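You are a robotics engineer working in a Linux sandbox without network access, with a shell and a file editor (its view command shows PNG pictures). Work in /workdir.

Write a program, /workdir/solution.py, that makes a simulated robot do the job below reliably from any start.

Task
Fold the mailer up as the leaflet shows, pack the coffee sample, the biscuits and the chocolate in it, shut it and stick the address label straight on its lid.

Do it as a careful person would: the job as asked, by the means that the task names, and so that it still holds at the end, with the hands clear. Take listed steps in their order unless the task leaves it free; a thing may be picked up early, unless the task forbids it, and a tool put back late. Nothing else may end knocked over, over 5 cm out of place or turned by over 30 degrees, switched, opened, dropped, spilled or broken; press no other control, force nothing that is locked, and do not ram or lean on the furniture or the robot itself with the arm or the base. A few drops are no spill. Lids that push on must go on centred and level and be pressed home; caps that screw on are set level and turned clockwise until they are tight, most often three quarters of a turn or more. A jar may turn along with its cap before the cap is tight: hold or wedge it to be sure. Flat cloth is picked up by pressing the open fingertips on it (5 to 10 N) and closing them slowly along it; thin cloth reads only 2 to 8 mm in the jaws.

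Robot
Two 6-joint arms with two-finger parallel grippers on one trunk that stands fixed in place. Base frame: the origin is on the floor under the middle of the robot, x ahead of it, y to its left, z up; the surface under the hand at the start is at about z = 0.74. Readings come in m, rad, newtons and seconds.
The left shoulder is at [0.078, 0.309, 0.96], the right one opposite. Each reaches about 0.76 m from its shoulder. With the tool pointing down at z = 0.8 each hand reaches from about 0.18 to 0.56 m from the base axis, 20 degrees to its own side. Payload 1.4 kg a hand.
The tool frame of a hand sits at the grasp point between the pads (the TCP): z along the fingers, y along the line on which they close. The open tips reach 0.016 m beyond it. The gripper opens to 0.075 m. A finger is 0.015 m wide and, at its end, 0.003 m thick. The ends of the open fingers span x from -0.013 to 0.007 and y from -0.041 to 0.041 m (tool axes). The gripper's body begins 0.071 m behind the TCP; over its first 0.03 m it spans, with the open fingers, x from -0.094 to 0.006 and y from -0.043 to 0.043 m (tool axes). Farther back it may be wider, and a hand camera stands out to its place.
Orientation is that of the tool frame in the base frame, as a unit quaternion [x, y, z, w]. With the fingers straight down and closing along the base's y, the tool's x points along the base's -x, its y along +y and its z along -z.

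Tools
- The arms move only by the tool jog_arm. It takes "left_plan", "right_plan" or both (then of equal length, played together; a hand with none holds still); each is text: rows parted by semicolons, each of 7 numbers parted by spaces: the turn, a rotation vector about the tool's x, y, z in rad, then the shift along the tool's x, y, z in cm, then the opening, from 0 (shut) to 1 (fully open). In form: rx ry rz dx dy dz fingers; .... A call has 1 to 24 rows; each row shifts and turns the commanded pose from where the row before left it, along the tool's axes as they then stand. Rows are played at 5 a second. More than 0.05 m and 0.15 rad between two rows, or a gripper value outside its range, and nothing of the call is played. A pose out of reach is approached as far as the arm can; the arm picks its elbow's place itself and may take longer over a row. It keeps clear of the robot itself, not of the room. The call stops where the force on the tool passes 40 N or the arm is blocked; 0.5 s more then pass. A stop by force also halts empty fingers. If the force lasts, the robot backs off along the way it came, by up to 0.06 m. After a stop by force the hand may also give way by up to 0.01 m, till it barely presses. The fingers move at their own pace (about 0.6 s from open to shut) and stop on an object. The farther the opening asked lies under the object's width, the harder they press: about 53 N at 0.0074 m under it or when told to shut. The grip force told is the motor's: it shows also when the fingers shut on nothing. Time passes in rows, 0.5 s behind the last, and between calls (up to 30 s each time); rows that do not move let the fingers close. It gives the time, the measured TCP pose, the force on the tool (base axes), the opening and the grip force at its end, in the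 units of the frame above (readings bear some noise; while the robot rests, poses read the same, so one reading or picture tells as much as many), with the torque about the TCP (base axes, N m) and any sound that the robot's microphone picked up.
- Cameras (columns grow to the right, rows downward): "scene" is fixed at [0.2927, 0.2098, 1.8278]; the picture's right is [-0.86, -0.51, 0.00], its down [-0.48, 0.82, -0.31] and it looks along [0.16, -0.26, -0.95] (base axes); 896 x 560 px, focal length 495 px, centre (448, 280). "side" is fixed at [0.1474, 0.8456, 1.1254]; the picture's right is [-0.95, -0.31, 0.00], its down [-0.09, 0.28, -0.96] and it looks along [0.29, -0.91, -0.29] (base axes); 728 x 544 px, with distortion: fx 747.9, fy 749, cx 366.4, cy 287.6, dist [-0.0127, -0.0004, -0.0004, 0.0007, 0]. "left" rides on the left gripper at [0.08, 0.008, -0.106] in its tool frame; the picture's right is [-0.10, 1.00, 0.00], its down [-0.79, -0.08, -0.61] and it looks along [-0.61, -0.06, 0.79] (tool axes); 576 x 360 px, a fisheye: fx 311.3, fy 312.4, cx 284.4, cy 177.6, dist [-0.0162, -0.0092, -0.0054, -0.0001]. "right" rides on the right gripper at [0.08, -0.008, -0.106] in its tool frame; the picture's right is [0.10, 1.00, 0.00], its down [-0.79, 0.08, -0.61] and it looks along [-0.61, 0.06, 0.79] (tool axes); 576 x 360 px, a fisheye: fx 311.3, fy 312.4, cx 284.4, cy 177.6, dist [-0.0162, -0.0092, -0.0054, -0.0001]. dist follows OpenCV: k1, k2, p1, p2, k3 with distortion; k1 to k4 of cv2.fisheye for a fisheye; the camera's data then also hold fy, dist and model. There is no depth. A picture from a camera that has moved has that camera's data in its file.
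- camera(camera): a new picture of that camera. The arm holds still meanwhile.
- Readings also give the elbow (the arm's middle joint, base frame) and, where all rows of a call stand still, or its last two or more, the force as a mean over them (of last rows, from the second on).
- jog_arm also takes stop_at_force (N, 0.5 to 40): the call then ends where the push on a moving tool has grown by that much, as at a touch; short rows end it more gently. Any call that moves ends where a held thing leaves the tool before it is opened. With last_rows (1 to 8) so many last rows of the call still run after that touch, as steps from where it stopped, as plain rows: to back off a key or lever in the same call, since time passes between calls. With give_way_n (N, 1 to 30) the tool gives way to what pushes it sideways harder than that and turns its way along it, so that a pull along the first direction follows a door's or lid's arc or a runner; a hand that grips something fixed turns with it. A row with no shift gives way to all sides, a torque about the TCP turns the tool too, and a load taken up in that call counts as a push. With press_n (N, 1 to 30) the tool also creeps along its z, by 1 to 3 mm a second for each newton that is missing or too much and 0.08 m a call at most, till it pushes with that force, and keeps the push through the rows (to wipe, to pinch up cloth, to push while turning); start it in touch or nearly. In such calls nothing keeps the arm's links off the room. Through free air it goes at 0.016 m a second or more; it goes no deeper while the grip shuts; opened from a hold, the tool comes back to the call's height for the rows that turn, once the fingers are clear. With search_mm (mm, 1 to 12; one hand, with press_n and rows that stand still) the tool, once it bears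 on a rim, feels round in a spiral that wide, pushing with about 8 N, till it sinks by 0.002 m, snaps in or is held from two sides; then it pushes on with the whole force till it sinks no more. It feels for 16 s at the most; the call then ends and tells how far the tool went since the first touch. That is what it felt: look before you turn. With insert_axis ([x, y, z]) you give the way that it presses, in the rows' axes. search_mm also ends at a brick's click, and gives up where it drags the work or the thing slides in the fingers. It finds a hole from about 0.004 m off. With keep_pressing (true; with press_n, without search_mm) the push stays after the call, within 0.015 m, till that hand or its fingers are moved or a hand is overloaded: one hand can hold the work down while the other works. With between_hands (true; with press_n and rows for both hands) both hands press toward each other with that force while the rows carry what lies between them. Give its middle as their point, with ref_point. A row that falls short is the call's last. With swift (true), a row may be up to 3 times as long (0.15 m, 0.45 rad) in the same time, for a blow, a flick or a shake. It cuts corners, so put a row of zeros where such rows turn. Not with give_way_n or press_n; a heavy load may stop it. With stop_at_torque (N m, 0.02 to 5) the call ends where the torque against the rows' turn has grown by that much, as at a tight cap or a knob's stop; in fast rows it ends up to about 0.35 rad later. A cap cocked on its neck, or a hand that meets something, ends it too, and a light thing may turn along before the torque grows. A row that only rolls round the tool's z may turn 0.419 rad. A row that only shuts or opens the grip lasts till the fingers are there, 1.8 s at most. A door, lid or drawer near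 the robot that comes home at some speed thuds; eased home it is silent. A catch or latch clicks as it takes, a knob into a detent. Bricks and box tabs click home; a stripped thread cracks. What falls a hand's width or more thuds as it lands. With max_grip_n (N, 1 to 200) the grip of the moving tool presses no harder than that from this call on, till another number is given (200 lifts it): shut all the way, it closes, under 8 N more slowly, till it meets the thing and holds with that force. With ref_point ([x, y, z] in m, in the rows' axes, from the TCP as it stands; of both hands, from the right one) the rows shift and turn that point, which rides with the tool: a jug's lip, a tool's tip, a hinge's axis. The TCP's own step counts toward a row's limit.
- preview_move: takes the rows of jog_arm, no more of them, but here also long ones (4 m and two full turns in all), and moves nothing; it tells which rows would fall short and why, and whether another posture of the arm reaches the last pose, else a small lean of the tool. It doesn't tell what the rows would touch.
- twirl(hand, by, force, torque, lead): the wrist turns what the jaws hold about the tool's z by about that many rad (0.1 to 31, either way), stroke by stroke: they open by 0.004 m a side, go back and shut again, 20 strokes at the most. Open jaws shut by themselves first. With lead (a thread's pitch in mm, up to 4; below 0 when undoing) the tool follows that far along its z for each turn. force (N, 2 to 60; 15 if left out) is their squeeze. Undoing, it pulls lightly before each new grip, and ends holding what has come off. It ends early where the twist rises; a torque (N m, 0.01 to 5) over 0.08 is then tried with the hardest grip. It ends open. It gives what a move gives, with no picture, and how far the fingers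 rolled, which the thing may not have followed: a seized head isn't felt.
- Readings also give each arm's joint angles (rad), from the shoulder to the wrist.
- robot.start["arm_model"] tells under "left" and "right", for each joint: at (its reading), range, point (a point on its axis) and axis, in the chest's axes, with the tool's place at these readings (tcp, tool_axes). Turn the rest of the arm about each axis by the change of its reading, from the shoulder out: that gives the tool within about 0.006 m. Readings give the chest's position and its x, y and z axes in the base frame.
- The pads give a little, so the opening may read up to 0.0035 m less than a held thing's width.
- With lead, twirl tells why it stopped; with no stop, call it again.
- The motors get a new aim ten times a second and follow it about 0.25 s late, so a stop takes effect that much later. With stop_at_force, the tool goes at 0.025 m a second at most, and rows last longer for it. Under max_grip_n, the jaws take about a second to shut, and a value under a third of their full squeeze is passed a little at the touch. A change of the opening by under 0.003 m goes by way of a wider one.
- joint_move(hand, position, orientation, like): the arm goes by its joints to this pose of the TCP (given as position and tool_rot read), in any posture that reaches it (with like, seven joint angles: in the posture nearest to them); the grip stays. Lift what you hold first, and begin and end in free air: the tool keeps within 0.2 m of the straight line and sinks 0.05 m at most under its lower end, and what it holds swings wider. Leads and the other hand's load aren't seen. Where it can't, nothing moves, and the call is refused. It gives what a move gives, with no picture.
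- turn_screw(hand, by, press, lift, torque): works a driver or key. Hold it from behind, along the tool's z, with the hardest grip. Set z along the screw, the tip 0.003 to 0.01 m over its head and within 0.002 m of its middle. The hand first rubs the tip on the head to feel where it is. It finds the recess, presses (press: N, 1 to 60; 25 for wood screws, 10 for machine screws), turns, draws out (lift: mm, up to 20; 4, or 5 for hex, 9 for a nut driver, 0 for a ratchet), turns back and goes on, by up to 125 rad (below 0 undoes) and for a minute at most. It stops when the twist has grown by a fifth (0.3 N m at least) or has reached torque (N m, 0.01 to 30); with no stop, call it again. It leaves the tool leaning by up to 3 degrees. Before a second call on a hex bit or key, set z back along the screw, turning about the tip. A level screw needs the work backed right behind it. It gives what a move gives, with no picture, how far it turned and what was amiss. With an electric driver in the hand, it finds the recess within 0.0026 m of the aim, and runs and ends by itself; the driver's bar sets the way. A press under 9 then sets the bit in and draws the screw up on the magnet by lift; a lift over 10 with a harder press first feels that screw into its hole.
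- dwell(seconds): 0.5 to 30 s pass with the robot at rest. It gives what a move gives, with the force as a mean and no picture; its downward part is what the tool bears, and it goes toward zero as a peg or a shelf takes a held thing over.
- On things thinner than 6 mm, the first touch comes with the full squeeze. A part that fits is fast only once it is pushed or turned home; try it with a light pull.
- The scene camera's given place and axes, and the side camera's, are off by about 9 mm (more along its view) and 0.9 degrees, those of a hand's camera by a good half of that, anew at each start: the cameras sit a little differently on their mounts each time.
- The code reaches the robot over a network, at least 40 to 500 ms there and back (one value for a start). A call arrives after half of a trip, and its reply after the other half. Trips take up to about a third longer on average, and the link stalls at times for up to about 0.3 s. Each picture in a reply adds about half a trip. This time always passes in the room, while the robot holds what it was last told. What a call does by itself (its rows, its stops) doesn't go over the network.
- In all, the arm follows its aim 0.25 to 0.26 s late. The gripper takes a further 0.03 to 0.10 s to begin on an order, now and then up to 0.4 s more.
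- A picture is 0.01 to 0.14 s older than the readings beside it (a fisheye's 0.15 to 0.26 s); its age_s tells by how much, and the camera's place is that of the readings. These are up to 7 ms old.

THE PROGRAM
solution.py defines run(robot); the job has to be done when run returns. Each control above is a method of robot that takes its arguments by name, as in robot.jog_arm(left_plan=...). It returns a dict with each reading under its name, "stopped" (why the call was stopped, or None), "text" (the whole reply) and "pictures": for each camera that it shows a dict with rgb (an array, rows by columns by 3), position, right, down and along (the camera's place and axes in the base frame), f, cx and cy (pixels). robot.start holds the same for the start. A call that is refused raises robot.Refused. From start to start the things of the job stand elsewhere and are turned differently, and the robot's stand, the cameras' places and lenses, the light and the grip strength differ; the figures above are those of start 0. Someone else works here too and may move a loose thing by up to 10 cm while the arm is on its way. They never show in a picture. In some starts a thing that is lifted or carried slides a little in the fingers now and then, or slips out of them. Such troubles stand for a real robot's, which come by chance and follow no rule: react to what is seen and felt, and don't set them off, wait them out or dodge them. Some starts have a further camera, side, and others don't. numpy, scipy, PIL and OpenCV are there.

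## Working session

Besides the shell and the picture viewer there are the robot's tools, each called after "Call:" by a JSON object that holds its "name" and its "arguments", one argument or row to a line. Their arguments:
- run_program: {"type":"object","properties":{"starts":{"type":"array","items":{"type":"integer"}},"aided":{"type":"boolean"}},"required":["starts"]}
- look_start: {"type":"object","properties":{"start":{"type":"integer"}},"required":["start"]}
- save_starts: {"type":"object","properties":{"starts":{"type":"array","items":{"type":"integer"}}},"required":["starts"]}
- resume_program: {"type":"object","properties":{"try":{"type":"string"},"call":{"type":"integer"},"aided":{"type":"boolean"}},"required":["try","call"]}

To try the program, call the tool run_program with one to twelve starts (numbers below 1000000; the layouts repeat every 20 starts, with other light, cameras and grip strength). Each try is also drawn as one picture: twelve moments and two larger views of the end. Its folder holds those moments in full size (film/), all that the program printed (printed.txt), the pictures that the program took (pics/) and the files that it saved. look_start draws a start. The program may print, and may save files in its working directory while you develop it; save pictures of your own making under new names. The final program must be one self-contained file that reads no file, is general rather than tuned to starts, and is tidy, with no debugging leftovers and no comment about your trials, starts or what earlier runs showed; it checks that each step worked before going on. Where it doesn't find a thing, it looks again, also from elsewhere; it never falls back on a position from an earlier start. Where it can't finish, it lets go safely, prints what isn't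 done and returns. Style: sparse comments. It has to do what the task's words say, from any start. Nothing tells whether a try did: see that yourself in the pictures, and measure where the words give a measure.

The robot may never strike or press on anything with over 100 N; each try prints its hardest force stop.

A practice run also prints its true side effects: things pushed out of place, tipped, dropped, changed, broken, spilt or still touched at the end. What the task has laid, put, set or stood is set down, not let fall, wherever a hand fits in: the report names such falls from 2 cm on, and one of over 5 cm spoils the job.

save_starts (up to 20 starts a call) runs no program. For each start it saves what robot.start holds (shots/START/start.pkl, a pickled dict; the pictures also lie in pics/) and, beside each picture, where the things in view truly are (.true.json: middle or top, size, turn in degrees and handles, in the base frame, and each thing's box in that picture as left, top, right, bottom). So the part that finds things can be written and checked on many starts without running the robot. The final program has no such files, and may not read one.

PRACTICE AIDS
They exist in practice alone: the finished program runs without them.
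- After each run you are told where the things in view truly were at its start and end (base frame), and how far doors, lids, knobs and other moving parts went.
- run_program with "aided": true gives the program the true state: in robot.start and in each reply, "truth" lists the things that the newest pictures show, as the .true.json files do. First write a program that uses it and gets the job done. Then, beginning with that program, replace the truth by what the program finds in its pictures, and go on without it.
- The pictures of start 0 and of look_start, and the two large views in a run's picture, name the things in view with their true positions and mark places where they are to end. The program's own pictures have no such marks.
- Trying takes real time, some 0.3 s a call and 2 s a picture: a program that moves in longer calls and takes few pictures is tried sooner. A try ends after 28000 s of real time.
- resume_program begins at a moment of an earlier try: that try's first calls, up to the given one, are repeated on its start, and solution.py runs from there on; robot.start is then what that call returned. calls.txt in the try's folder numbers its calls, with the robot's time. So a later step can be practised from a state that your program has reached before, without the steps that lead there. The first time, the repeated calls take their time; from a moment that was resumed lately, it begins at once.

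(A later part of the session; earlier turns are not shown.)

```bash
cd /workdir; cat src/fold.py
```

```text
class Folding(Bench):
    def places(self, x, y, yaw, count=30):
        """Frames near a preferred one to which the mailer slides without touching anything; its own counts as nearer."""
        rim = rim_points(fold(self.angles))[::2]
        things = [BEAM_BLOCK, *self.things.values(), *(cuboid(n, T, PACKS[n], 0) for n, T in self.packs.items() if n not in self.stowed)]

        def room(T):
            return block_gaps(things, apply(T, rim)).min()

        frames = [on_table(x + 0.02 * i, y + 0.025 * j, yaw + 9 * k) for i in range(-3, 5) for j in range(-6, 7) for k in range(-3, 4)]
        frames = sorted(frames + [self.frame], key=lambda T: distance(T, on_table(x, y, yaw)) - 0.03 * (T is self.frame))
        need = min(0.008, room(self.frame) - 0.002)
        free = (T for T in frames if T is self.frame or room(T) > 0.012 and all(room(blend(self.frame, T, s / 8)) > need for s in range(1, 8)))
        return itertools.islice(free, count)

    def rolled(self, side):
        return self.angles[f"{side} inner"] > 85

    def take_side(self, hand, side, place, to=None):
        """Grips a side's finished wall, or else its back ear, and slides the mailer to a place or turns its back wall."""
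        arm, name, now = self.rig.arms[hand], f"{side} back ear", self.angles["back"]
        point = (90, SIDES[side] * 119, 0)

        def touches(lean):
            turn, at = tool(0, lean), self.on(name, point)
            above = at - 0.04 * turn[:, 2]
            if self.rolled(side):
                at = vec(0.0012 * lean - 0.032, SIDES[side] * 0.0897, 0.042)
                above = at + 0.048 * UP
            path = [self.touch(p, turn, width=0.04) for p in (above, at)]
            if to is None:
                return path + [self.touch(at, turn, frame=blend(self.frame, place, s), without=(name, *side_parts(side))) for s in (0.33, 0.67, 1)]
            return path + [self.touch(self.on(name, point, {"back": a}), tool(0, lean + a - now), push=-7 * UP, angles={"back": a}, without=(name,))
                           for a in np.linspace(now, to, 7)[1:]]

        leans = (52, 46, 40, 25) if self.rolled(side) else (10, 20, 0, 30, 40) if to is None else min(52 - to + now, 10) + vec(0, 4, -5, 8)
        steps = self.approach(arm, lambda: map(touches, leans))
        self.pinch(arm, steps, *((0.006, 0.013) if self.rolled(side) else (0.001, 0.005)))
        if self.rig.other(arm).holding:
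            self.rig.move({arm: Step(arm.goal, -7 * UP)})
            self.park(self.rig.other(arm))
        self.rig.move({arm: steps[1:]}, speed=0.06, spin=20, settle=to is None)
        if to is None:
            self.frame = place
        else:
            self.angles["back"] = to

    def handles(self, *rest):
        sides = [side for side in HANDS if self.rolled(side)] or [side for side in HANDS if self.angles[f"{side} back ear"] > 75]
        return [(hand, side, *rest) for hand, side in sorted(itertools.product(HANDS, sides), key=lambda h: h[0] != h[1])]

    def bring(self, place):
        def slide():
            self.let_go(*self.rig.arms.values())
            self.perform(Folding.take_side, self.handles(place))
            self.let_go(*self.rig.arms.values())

        self.until(lambda: distance(self.frame, place) < 0.012, slide, "the mailer could not be moved", ["back"] * (self.angles["back"] > 10))

    def fold_up(self):
        self.perform(Folding.fold_back_ear, [(hand, side) for hand, side, in (("left", "left"), ("right", "right"), ("right", "left"), ("left", "right"))])
        self.perform(Folding.fold_back, ((T,) for T in self.places(0.345, -0.03, 0)))
        self.perform(Folding.fold_front, ((T, hand) for T in self.places(0.375, -0.035, 0) for hand in ("right", "left")))
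        self.perform(Folding.fold_side, ((T, side) for T in self.places(0.335, -0.035, 0, 60) for side in ("right", "left")))
        self.perform(Folding.fold_side, ((T, HANDS[self.rolled("left")]) for T in self.places(0.335, -0.04, 0, 60)))

    def fold_back_ear(self, hand, side):
        arm, name, s = self.rig.arms[hand], f"{side} back ear", SIDES[side]
        hinge, out, spots = vec(0.09, s * 0.09, 0), vec(0, s, 0), [(0.092, -s * v, 0.05) for v in (0.04, 0.02, 0.06)]
        self.turn_up(name, lambda: self.lift_edge(arm, name, hinge, out, 0.054, spots, 3.0),
                     lambda: self.fold_over(arm, name, hinge, out, 0.04, 0.054, spots, force=3.7))

    def turn_up(self, name, lift, lay_over):
        def act():
            if self.angles[name] < 12:
                lift()
                self.observe(name)
            if self.angles[name] >= 12:
                lay_over()

        self.until(lambda: self.angles[name] > 80, act, f"the {name} flap does not stand", [name], tries=5)

    def fold_back(self, place):
        self.bring(place)
        for side in HANDS:
            self.fold_back_ear(side, side)
        self.clear()
        self.until(lambda: self.angles["back"] > 36, lambda: self.perform(Folding.swing_back_wall, zip(HANDS)), "the back wall does not stand", ["back", "lid"])

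    def swing_back_wall(self, hand):
        """Turns the back wall up by its ears, hand over hand, and lets it come back as far as it wants to."""
        arm = self.rig.arms[hand]
        if self.angles["back"] < 33:
            self.take_side(opposite(hand), opposite(hand), None, 50)
            self.observe("back", hands=[hand])
        self.take_side(hand, hand, None, 97)
        hinge = self.frame @ pose((0.059, 0, 0))
        grasp = inv(hinge) @ arm.goal
        self.rig.wait(1)
        self.rig.move({arm: [Step(hinge @ pose(0 * UP, rot((0, 1, 0), a)) @ grasp, -4 * UP) for a in (13, 26, 39, 52)]}, speed=0.06, spin=25)
        self.angles["back"] = 45.0
        self.let_go(arm)

    def fold_front(self, place, hand):
        self.bring(place)
        arm, s, out = self.rig.arms[hand], SIDES[hand], vec(-1, 0, 0)
        spots = [(0.026, -s * v, 0.06) for v in (0.033, 0.04, 0.025)]
        self.turn_up("front", lambda: self.lift_edge(arm, "front", vec(-0.059, s * 0.06, 0), out, 0.07, spots, 2.5),
                     lambda: self.fold_over(arm, "front", vec(-0.059, s * 0.05, 0), out, 0.053, 0.07, spots, 3.0, 18, 3.0, 35, (s * 90, -s * 15)))
        for side in (hand, opposite(hand)):
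            name = f"{side} front ear"
            self.until(lambda: self.angles[name] > 72, lambda: self.sweep_ear(side), f"the {name} is not folded in", [name, "front"])
        self.clear()

    def webs(self, arm, out):
        """The two headings of the webs for closing along a direction, the easier first."""
        return sorted(heading(out) + vec(90, -90), key=lambda web: abs(wrap(web - self.outward(arm))))

    def lift_edge(self, arm, name, hinge, out, radius, spots, lift, to=55):
        """Raises a flat panel by pressing a corner of one pad against its free edge and following its arc."""
        axis, edge, force, width = np.cross(out, UP), hinge + radius * out, 4 + lift, 0.045

        def touches(web, tilt):
            turn = tool(web, 8, heading(-out)) @ rot((0, 1, 0), tilt)
            turn = rz(4 * np.sign(tilt * turn[:, 0] @ axis)) @ turn
            how = dict(turn=turn, tip=pad(turn, width, out) - vec(0.0055 * np.sign(tilt), 0, 0), width=width)
            path = [self.touch(edge + 0.007 * out + z * UP, speed=0.04, **how) for z in (0.025, 0.005)]
            how.update(without=(name,))
            for off, down, inward, speed in ((6, 5, 0, 0.006), (6, 2, 0, 0.01), (-3, 2, 3, 0.006), (-3, 9, 3, 0.01),
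                                             (-1, 5, force + 1, 0.003), (0, 0, force, 0.001)):
                path.append(self.touch(edge + off / 1000 * out, push=-down * UP - inward * out, speed=speed, **how))
            for a in np.linspace(0, to, 6)[1:]:
                R = rot(axis, a)
                push = R @ (min(a / 20, 1) * lift * UP - force * out)
                path.append(self.touch(hinge + radius * R @ out, push=push, speed=0.015, angles={name: a}, **how))
            return path + [self.touch(hinge + radius * R @ out + 0.02 * out, angles={name: 0.5 * to}, **how)]

        steps = self.work(arm, lambda: (touches(web, tilt) for tilt in (-4, -14, 6, -24, 16, -34) for web in self.webs(arm, out)), spots)
        self.rig.move({arm: steps}, speed=0.08)
        self.angles[name] = 0.5 * to - 4

    def fold_over(self, arm, name, hinge, out, radius, edge, spots, force, press=10, seconds=0.5, lean=40, late=(0, 0)):
        """Gets under a raised panel, lays it right over and presses the crease; late is a roll and a lean aside on the way."""
        axis, start = np.cross(out, UP), self.angles[name]

        def touches(web):
            def turn(a):
                roll, aside = np.interp(a, (30, 110), (0, 1)) * vec(*late)
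                return rot(-out, aside) @ tool(web + roll, np.interp(a, (35, 135), (lean, 12)), heading(-out))

            def along(a, push=0, shown=None):
                R = rot(axis, a)
                at = hinge + R @ (radius * out - 0.004 * UP)
                return self.touch(at, turn(a), push=R @ UP * push, angles={name: shown or a}, give=(15, 20, 30), without=(name,))

            path = [self.touch(hinge + r * out + z * UP, turn(0), give=(15, 20, 30), without=(name,) * (r < edge))
                    for r, z in ((edge + 0.012, 0.03), (edge + 0.008, 0.006), (radius + 0.006, 0.005))]
            path += [along(max(a, start), force) for a in (20, 45, 65, 85, 110)]
            path += [replace(along(a), push=self.frame[:3, :3] @ (-force * out - down * UP)) for a, down in ((130, 1), (150, 3), (165, 6), (172, press))]
            return path + [along(a, 0, max(a, 95)) for a in (150, 120, 90, 70)]

        steps = self.work(arm, lambda: map(touches, self.webs(arm, out)), spots)
        self.rig.move({arm: steps[:-4]}, speed=0.07, spin=30)
        self.rig.wait(seconds)
        self.rig.move({arm: steps[-4:]}, speed=0.1, spin=30)
        self.angles[name] = 95.0

    def sweep_ear(self, side, to=153):
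        """Swings a front ear of the standing wall inward with the closed fingers."""
        arm, name, s = self.rig.arms[side], f"{side} front ear", SIDES[side]

        def along(a, off=6, height=14, force=0.0, shown=None):
            angles = {"front": min(self.angles["front"], 92), name: a}
            at, face = (self.on(name, (-59 - height, s * 132, z - off), angles) for z in (0, 1))
            turn = tool(s * np.interp(a, (0, 170), (45, 0)), np.interp(a, (0, 90, 170), (32, 18, 0)), -s * min(a, 90) * 0.7)
            return self.touch(at, turn, give=(15, 20, 50), push=force * unit(face - at), angles={**angles, name: shown or a})

        def touches():
            now = self.angles[name]
            path = [along(now, off=18, height=height) for height in (85, 14)]
            path += [along(a, force=2) for a in np.linspace(now + 10, to, 9)]
            return [path + [along(a, shown=max(a, 88)) for a in (140, 110, 80)] + [along(80, off=12, height=85, shown=88)]]

        steps = self.work(arm, touches, [(u, -s * v, 0.06) for u in (0.01, 0.025) for v in (0.035, 0.045)], 18)
        self.rig.move({arm: steps[:-4]}, speed=0.07, spin=30)
        self.rig.wait(0.5)
        self.rig.move({arm: steps[-4:]}, speed=0.1, spin=30)
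        self.angles[name] = 88.0

    def fold_side(self, place, side):
        """One hand holds the mailer by its far side while the other rolls this side's walls in over the ears."""
        far = opposite(side)
        other = self.rig.arms[far]

        def act():
            if not other.holding and self.rolled(far):
                self.take_side(far, far, place)
                self.rig.move({other: Step(other.goal, -7 * UP)})
            elif not other.holding:
                self.bring(place)
                self.take_side(far, far, None, 87)
            self.observe("back", side)
            if self.roll_of(side)[0] < 35:
                self.raise_side(side)
                self.observe("back", side)
            if self.roll_of(side)[0] >= 35:
                self.roll_side(side)

        self.until(lambda: self.rolled(side), act, f"the {side} wall is not locked", [side], tries=5)
        self.clear()
        self.observe("back", "front", "lid")

    def roll_of(self, side):
        outer, top, inner = (self.angles[name] for name in side_parts(side))
        return outer, top + inner

    def side_touch(self, side, outer, roll, radius, off, aside, width, finger, force=0.0, give=(10, 12, 0), shift=(0, 0), free=False, lean=20, u=-5):
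        """A pad's end (finger 1: the inner one) at a place on a side's inner wall."""
        s, parts = SIDES[side], side_parts(side)
        angles = dict(zip(parts, (outer, min(0.8 * roll, 90), roll - min(0.8 * roll, 90))))
        p, face = (self.on(parts[2], (u, s * (171.3 + radius), z - off), angles) for z in (0, 1))
        swing, inward = rot((1, 0, 0), -s * aside), vec(0, -s, 0)
        turn = swing @ tool(0, lean)
        at = p - (shift[0] * swing @ UP + shift[1] * inward) / 1000
        return self.touch(at, turn, pad(turn, width, finger * inward), width, give, force * unit(face - p), angles=angles, without=() if free else parts)

    def raise_side(self, side, tilt=12):
        """The other hand tilts the mailer so that a finger gets under this side's edge and can bend it up and over."""
        arm, s, flat = self.rig.arms[side], SIDES[side], self.frame
        other, (start, bent) = self.rig.other(arm), self.roll_of(side)
        pivot, grasp = vec(0, -s * 0.0932, -HALF), inv(flat) @ other.goal
        path, holds = [], []
        for outer, roll, shift, share in ((0, 0, (-12, 18), 1), (0, 0, (28, 16), 1), (0, 0, (28, 0), 1),
                                          (13, 10, (28, -2), 0.5), (31, 10, (28, -2), 0), (max(35, 50 - start), 10, (28, -2), 0)):
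            self.frame = flat @ pose(pivot, rot((1, 0, 0), s * share * tilt)) @ pose(-pivot)
            path.append(self.side_touch(side, start + outer, bent + roll, 68, 0, 22 + share * tilt, 0.055, -1, roll / 10, shift=shift, free=shift[1] > 0))
            holds.append((self.frame, Step(self.frame @ grasp, other.push)))
        self.frame = flat
        for outer, roll, aside, force in ((68, 15, 15, 1.5), (80, 15, 10, 1.5), (91, 25, 10, 1.5), (91, 55, 18, 1.5), (91, 88, 22, 1.5),
                                          (88, 60, 18, 0), (70, 48, 14, 0), (50, 40, 12, 0)):
            path.append(self.side_touch(side, outer, max(roll, bent), 40, 2, aside, 0.045, -1, force))
        path.append(self.side_touch(side, 48, 40, 95, 8, 12, 0.045, -1))
        steps = self.plan(arm, [path], [holds[0][1], holds[-1][1]])
        self.rig.move({other: holds[0][1]}, speed=0.05, spin=12, settle=True)
        try:
            self.frame = holds[0][0]
            self.go(arm, steps[0])
        finally:
            self.frame = flat
        self.rig.move({arm: steps[1:3]}, speed=0.05)
        self.rig.move({arm: steps[3:5], other: [hold for _, hold in holds[3:5]]}, speed=0.05, spin=12)
        self.rig.move({arm: steps[5:-4]}, speed=0.06)
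        self.rig.move({arm: steps[-4:]}, speed=0.08)
        self.angles.update(zip(side_parts(side), (50, 44, 2)))

    def roll_side(self, side):
        """One finger rolls the inner wall over while the other backs the outer wall; the palm then seats the tabs."""
        rig, arm, (start, bent) = self.rig, self.rig.arms[side], self.roll_of(side)

        def touches(lean):
            how = dict(finger=1, u=1.2 * lean - 29)
            path = [self.side_touch(side, start, bent, radius, 25, 15, 0.07, free=True, lean=lean, **how) for radius in (85, 42)]
            for outer, roll, off in ((start + 5, bent, 4.5), (75, bent + 5, 4.5), (91, 60, 3.5), (91, 80, 2), (91, 100, 2)):
                path.append(self.side_touch(side, max(outer, start), max(roll, bent), 45, off, 15, 0.07, force=1.5, give=(6, 6, 0), lean=lean, **how))
            for roll, radius, width, aside in ((115, 47, 0.06, 10), (135, 50, 0.05, 5), (152, 50, 0.038, 0), (168, 48, 0.025, 0), (180, 46, 0.014, 0)):
                late = np.interp(roll, (100, 168), (lean, 40))
                path.append(self.side_touch(side, 90, roll, radius, 2, aside, width, force=2, give=(0, 0, 0), lean=late, **how))
            return path

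        steps = self.approach(arm, lambda: map(touches, (36, 30)))
        rig.heard, above = "", steps[-1].pose
        rig.move({arm: steps}, speed=0.05, spin=30)
        for depth, force in ((0.009, 8), (0.012, 12), (0.012, 16)):
            rig.set_width(arm, 0, max_grip_n=200)
            rig.set_width(arm, 0, max_grip_n=4)
            rig.move({arm: [Step(pose(-depth * UP) @ above, -force * UP), pose(-0.009 * UP) @ above]}, speed=0.02)
            st(arm, self.frame, "seat " + str(rig.heard.count("click")))
            if rig.heard.count("click") >= 2:
                break
        locked = rig.robot is None or "click" in rig.heard
        rig.set_width(arm, 0.03 if locked else 0.07, max_grip_n=200)
        rig.move({arm: pose(0.06 * UP) @ above}, speed=0.1)
        self.angles.update(zip(side_parts(side), ROLLED if locked else (51, 45, 62)))
        self.angles.update(dict(front=86, back=85) if locked else {})
```

```bash
cd /workdir; cat src/pack.py src/lid.py
```

```text
class Packing(Folding):
    def pack(self, place):
        self.bring(place)
        while len(self.stowed) < len(PACKS):
            for name in PACKS:
                if name not in self.stowed:
                    self.seek_pack(name)
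            left = [name for name in PACKS if name not in self.stowed]
            near = sorted(left, key=lambda name: self.pack_range(name, "left"))
            name, hand, drawn = self.choose(Packing.stow, [(n, "left", False) for n in left] + [(near[0], "left", True)] + [(n, "right", False) for n in left])
            self.until(lambda: name in self.stowed, lambda: self.stow_again(name), f"the {name} is not packed", tries=5)

    def pack_range(self, name, hand):
        return np.linalg.norm((self.packs[name][:3, 3] - self.rig.arms[hand].chain.point[0])[:2])

    def seek_pack(self, name):
        if self.rig.robot:
            self.seek(lambda view: self.see_pack(view, name), f"the {name}", self.packs.pop(name, None))

    def seek(self, see, what, last):
        """Looks for a thing from above, and then with the hands' cameras from several places."""
        if see(self.rig.look()):
            return
        self.clear()
        if see(self.rig.look()):
            return
        for arm in sorted(self.rig.arms.values(), key=lambda a: 0 if last is None else -a.side * last[1, 3]):
            for x, y, toward, lean in ((0.27, 0.4, 10, 0), (0.38, 0.3, 0, 25), (0.32, 0.1, -30, 10), (0.3, 0.5, 30, 10)):
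                self.go(arm, Step(pose((x, arm.side * y, 0.99), tool(arm.side * toward, lean)), width=OPEN), settle=False)
                if see(self.rig.look(arm)) or see(self.rig.look()):
                    return
            self.park(arm)
        raise Failed(f"{what} is not to be seen")

    def stow_again(self, name):
        self.seek_pack(name)
        if self.lies_well(name):
            self.stowed.append(name)
        else:
            self.perform(Packing.stow, [(name, hand, drawn) for drawn in (False, True) for hand in HANDS])

    def lies_well(self, name):
        """Whether a pack lies in the mailer, clear of where the lid's flaps will come."""
        return (np.abs(apply(inv(self.frame) @ self.packs[name], corners(PACKS[name]))[:, :2]) < (0.051, 0.069)).all()

    def approach_pack(self, arm, name, choices, **options):
        def look():
            before = self.packs[name]
            if self.rig.robot and not any(self.see_pack(self.rig.look(eye), name, centre=before[:2, 3], span=(0.13, 0.13)) for eye in (arm, None)):
                raise Failed(f"the {name} is not to be seen")
            return min(distance(before @ pose(0 * UP, rz(a)), self.packs[name]) for a in (0, 180))

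        return self.approach(arm, choices, look, **options)

    def draw_pack(self, arm, name):
        """Hooks both fingertips behind a pack that lies too far off and draws it nearer."""
        size, way = PACKS[name], max(self.pack_range(name, arm.name) - 0.46, 0.02)

        def frame():
            T = self.packs[name]
            return T @ pose(size[2] / 2 * UP, rz(90 * np.sign(T[:3, 1] @ (T[:3, 3] - arm.chain.point[0]))))

        def touches(lean, depth):
            behind = size[1] / 2 + depth * np.tan(np.radians(lean))
            path = [(behind + 0.6 * depth, 0.03), (behind + 0.6 * depth, -depth), (behind - way, -depth), (behind - way + 0.008, 0.02)]
            return [self.touch_at(frame(), (x, 0, z), tool(0, lean), tip=(0.0065, 0, 0.016), width=0.05, without=(name,)) for x, z in path]

        steps = self.approach_pack(arm, name, lambda: itertools.starmap(touches, ((25, 0.009), (35, 0.009), (45, 0.009), (53, 0.007), (55, 0.004))))
        self.rig.move({arm: steps[0]}, speed=0.05, settle=True)
        self.rig.move({arm: steps[1:]}, speed=0.06)
        self.packs[name] = pose(-way * frame()[:3, 0]) @ self.packs[name]

    def stow(self, name, hand, drawn):
        """Takes a pack across its width and lays it on the others in the middle of the mailer."""
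        rig, arm, size = self.rig, self.rig.arms[hand], PACKS[name]
        if drawn:
            self.draw_pack(arm, name)

        def touches(frame, web, lean, heights, width, give):
            low = 0.0035 + 0.007 * np.sin(np.radians(lean)) - size[2] / 2
            return [self.touch_at(frame, (low + z) * UP, tool(web, lean), width=width, give=give, without=(name, "floor")) for z in heights]

        def bed():
            return self.frame @ pose((self.bed_height(name) + size[2] / 2 - self.frame[2, 3]) * UP, rz(90))

        def taking(lean):
            return (touches(self.packs[name], web, lean, (0.035, 0), min(size[1] + 0.022, OPEN), (6, 0, 0)) for web in (0, 180))

        def laying(lean):
            return (touches(bed(), web, lean, (TABLE + 0.11 - bed()[2, 3], 0.008, 0), size[1] + 0.012, (4, 0, 4)) for web in (180, 0))

        def room(job, lean):
            job.plan(arm, taking(lean), supple=1, limit=0.003), job.plan(arm, laying(lean), supple=1, limit=0.005)

        lean, = self.choose(room, ((0,), (15,), (30,)))
        down, = self.approach_pack(arm, name, lambda: taking(lean), supple=1, limit=0.006)
        rig.move({arm: down}, speed=0.06, settle=True)
        try:
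            rig.grip(arm, size[1] - 0.005, size[1] + 0.002)
            held = inv(arm.goal) @ self.packs.pop(name)
            arm.load = np.c_[apply(held, [(x * (size[0] / 2 - 0.01), y * (size[1] / 2 - 0.01), 0) for x in (-1, 0, 1) for y in (-1, 1)]), [0.012] * 6]
            rig.move({arm: pose(0.035 * UP) @ arm.goal}, speed=0.08)
            above, *_ = self.plan(arm, laying(lean), supple=1)
            self.go(arm, above.pose)
            self.observe(hands=[hand])
            above, near, down = self.plan(arm, laying(lean), supple=1)
            if rig.robot and arm.width < size[1] - 0.008:
                raise Failed(f"the {name} slipped out")
            self.go(arm, above.pose)
        finally:
            arm.load = arm.load[:0]
        rig.move({arm: [Step(near.pose), Step(down.pose, -2 * UP, speed=0.015)]}, speed=0.07, settle=True)
        st(arm, self.frame, "laid")
        rig.set_width(arm, down.width)
        rig.move({arm: above}, speed=0.1)
        self.packs[name] = bed()
        if rig.robot is None:
            self.stowed.append(name)


class Closing(Packing):
    def is_shut(self):
        return self.angles["back"] + self.angles["lid"] > 172

    def close(self):
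        for side in HANDS:
            name = f"{side} wing"
            self.until(lambda: self.angles[name] > 88, lambda: self.fold_wing(side), f"the {name} is not folded in", [name, "lid", "tuck"], tries=4)
        self.clear()
        self.until(lambda: self.angles["tuck"] > 38, lambda: self.perform(Closing.bend_tuck, zip(HANDS)), "the tuck flap is not bent", ["lid", "tuck"])
        self.until(self.is_shut, lambda: self.perform(Closing.shut_lid, zip(HANDS)), "the lid is not shut", ["lid", "tuck", "back"])
        self.perform(Closing.square_up, zip(HANDS))
        self.clear()
        self.observe("back", "front", "lid")

    def take_tuck(self, arm, bends=(None,)):
        """Pinches the tuck flap from above. Returns the steps that turn it about its crease and back, if that is asked."""
        def touches(aside, to):
            lid, now = self.angles["lid"], self.angles["tuck"]

            def at(angles, back=0, **options):
                turn = fold({**self.angles, **angles})[NAMES.index("tuck"), :3, :3] @ rot((0, 1, 0), 90) @ tool(-arm.side * 90, aside)
                return self.touch(self.on("tuck", (270, arm.side * 10, 0), angles) - back * turn[:, 2], turn, angles=angles, **options)

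            path = [at({}, back, width=0.04) for back in (0.07, 0)]
            if to is None:
                return path
            for share in np.linspace(0, 1, 6):
                angles = {"lid": lid - 8 * share, "tuck": now + share * (to - now)}
                path.append(at(angles, push=-5 * fold({**self.angles, **angles})[NAMES.index("lid"), :3, 0], without=("tuck",)))
            return path + [at({"lid": lid, "tuck": 0.5 * to}, back, without=("tuck",)) for back in (0.07, 0)]

        steps = self.approach(arm, lambda: (touches(aside, to) for to in bends for aside in (35, 45, 55)))
        self.pinch(arm, steps)
        return steps[1:]

    def fold_wing(self, side):
        """While the other hand steadies the lid, one finger swings the wing round toward the second, behind the lid."""
        arm, name, s = self.rig.arms[side], f"{side} wing", SIDES[side]
        other = self.rig.other(arm)
        if not other.holding:
            self.let_go(arm)
            self.take_tuck(other)
            self.rig.move({other: Step(other.goal, -5 * UP)})
            self.observe("lid")

        def touches(lean):
            now = self.angles[name]
            turn = rot((0, -1, 0), self.angles["back"] + self.angles["lid"] - 90) @ tool(-s * 90, lean)

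            def along(a, radius, off, width, force=0.0):
                at, face = (self.on(name, (186, s * (81.5 + radius), z - off), {name: a}) for z in (0, 1))
                return self.touch(at, turn, pad(turn, width, vec(-1, 0, 0)), width, push=force * unit(face - at),
                                  angles={name: a}, without=(name,) * bool(force))

            path = [along(now, radius, 22, 0.05) for radius in (80, 45)]
            for a, radius, off, width in ((10, 45, 5, 0.05), (35, 45, 4, 0.05), (60, 44, 3, 0.05), (85, 40, 2, 0.05),
                                          (110, 35, 2, 0.042), (135, 31, 2, 0.03), (155, 24, 2, 0.018), (172, 17, 2, 0.008)):
                if a > now:
                    path.append(along(a, radius, off, width, 2.0 if a < 150 else 0.1))
            return path

        self.rig.move({arm: self.approach(arm, lambda: map(touches, (60, 54, 66, 48)))}, speed=0.05, spin=30)
        self.rig.set_width(arm, 0.005 if self.angles[name] < 45 else 0)
        st(arm, self.frame, "wing")
        self.rig.move({arm: [Step(pose(-0.008 * self.frame[:3, 0]) @ arm.goal, width=0.04, speed=0.02)]})
        self.rig.move({arm: arm.goal @ pose((0, 0, -0.06))}, speed=0.08)
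        self.angles[name] = 96.0

    def bend_tuck(self, hand):
        arm = self.rig.arms[hand]
        steps = self.take_tuck(arm, (95, 85, 75))
        self.rig.move({arm: steps[:-2]}, speed=0.06, spin=30)
        self.rig.wait(2)
        self.rig.move({arm: steps[-1]}, speed=0.06, spin=30)
        self.angles["tuck"] = 1.05 * self.planned[-1].angles["tuck"]
        self.let_go(arm)

    def wall_touches(self, arm, name, stages, aside, lean):
        """Closed fingers outside the front or back wall, at (height, distance, wall angle, force) in turn."""
        s = 1 if name == "back" else -1
        turn = rot((0, s, 0), lean) @ tool(-arm.side * 90, aside)
        return [self.touch(self.on(name, (s * (113 + up), 0, -off), {name: angle}), turn, give=(0, 10, 15), push=(-s * force, 0, 0),
                           without=(name, "lid", "tuck") * (off < 9)) for up, off, angle, force in stages]

    def shut_lid(self, hand):
        """One finger draws the lid down by its tuck flap and steers that in; the other then presses it home."""
        arm, back = self.rig.arms[hand], self.angles["back"]
        other, upright = self.rig.other(arm), 90 - back

        def touches(aside):
            def on(name, u, off, lid, tuck, lean, width, force):
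                angles = {"lid": upright + lid, "tuck": tuck}
                at, face = (self.on(name, (u, 0, z - off), angles) for z in (0, 1))
                turn = rot((0, -1, 0), lean) @ tool(-arm.side * 90, np.interp(lid, (0, 58), (aside, aside / 3)))
                tip = pad(turn, width, vec(-1 if name == "tuck" else 1, 0, 0)) + vec(0.005, 0, 0)
                return self.touch(at, turn, tip, width, push=force * unit(face - at), angles=angles, without=("tuck", "lid") * bool(force))

            start, now = self.angles["lid"] - upright, self.angles["tuck"]
            path = [on("tuck", 283, off, start, now, 0, 0.058, 0) for off in (30, 8)]
            for lid, tuck, off, lean, force in ((10, 54, 3, 0, 0.3), (25, 62, 2, 0, 0.6), (40, 77, 2, 4, 1), (48, 100, 2, 12, 2),
                                                (55, 116, 2, 20, 2.5), (63, 114, 2, 27, 2.5)):
                path.append(on("tuck", 283, off, max(lid, start), max(tuck, now), lean, 0.058, force))
            for lid, u, lean, width, force in ((68, 195, 20, 0.062, 1), (74, 200, 5, 0.075, 1.5), (82, 206, 0, 0.075, 2), (90, 208, 0, 0.075, 4)):
                path.append(on("lid", u, 1.5, lid, 90, lean, width, force))
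            return path + [on("lid", 208, 40, 90, 90, 0, 0.075, 0)]

        steps = self.approach(arm, lambda: map(touches, (30, 40, 48)))
        self.angles.update(self.planned[4].angles)
        stages = (13, 25, back, 0), (-2, 12, back, 0), (-2, 4, back, 0)
        stop = self.plan(other, (self.wall_touches(other, "back", stages, aside, lean) for lean in (20, 12) for aside in (40, 48, 30)), steps[3:])
        self.rig.move({arm: steps[:4]}, speed=0.05, spin=30)
        self.go(other, stop[0], ahead=None)
        self.rig.move({other: stop[1:]}, speed=0.03)
        self.rig.move({arm: steps[4:-1]}, speed=0.04)
        self.rig.move({other: stop[0]})
        self.rig.move({arm: steps[-1]})
        self.angles.update(lid=upright + 92, tuck=80)

    def square_up(self, hand):
        """Squeezes the front and back walls upright against the lid."""
        front = self.rig.arms[hand]
        back, paths = self.rig.other(front), {}
        for arm, name in ((back, "back"), (front, "front")):
            now = self.angles[name]
            stages = (27, 25, now, 0), (2, 12, now, 0), (2, 4, now, 0), (2, 2, 91, 4), (2, 2, 93, 8)
            choices = (self.wall_touches(arm, name, stages, aside, lean) for lean in (20, 12, 30) for aside in (40, 30, 48, 20))
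            paths[arm] = self.plan(arm, choices, paths.get(back, []))
        self.go(back, paths[back][0], ahead=paths[back][1:])
        self.go(front, paths[front][0], ahead=None)
        self.rig.move({arm: steps[1:3] for arm, steps in paths.items()}, speed=0.04)
        self.rig.move({arm: steps[3:] for arm, steps in paths.items()}, speed=0.01)
        self.rig.wait(2)
        self.rig.move({arm: steps[2::-1] for arm, steps in paths.items()}, speed=0.03)
        self.angles.update(front=91, back=89.5, lid=92.5, tuck=87)
```

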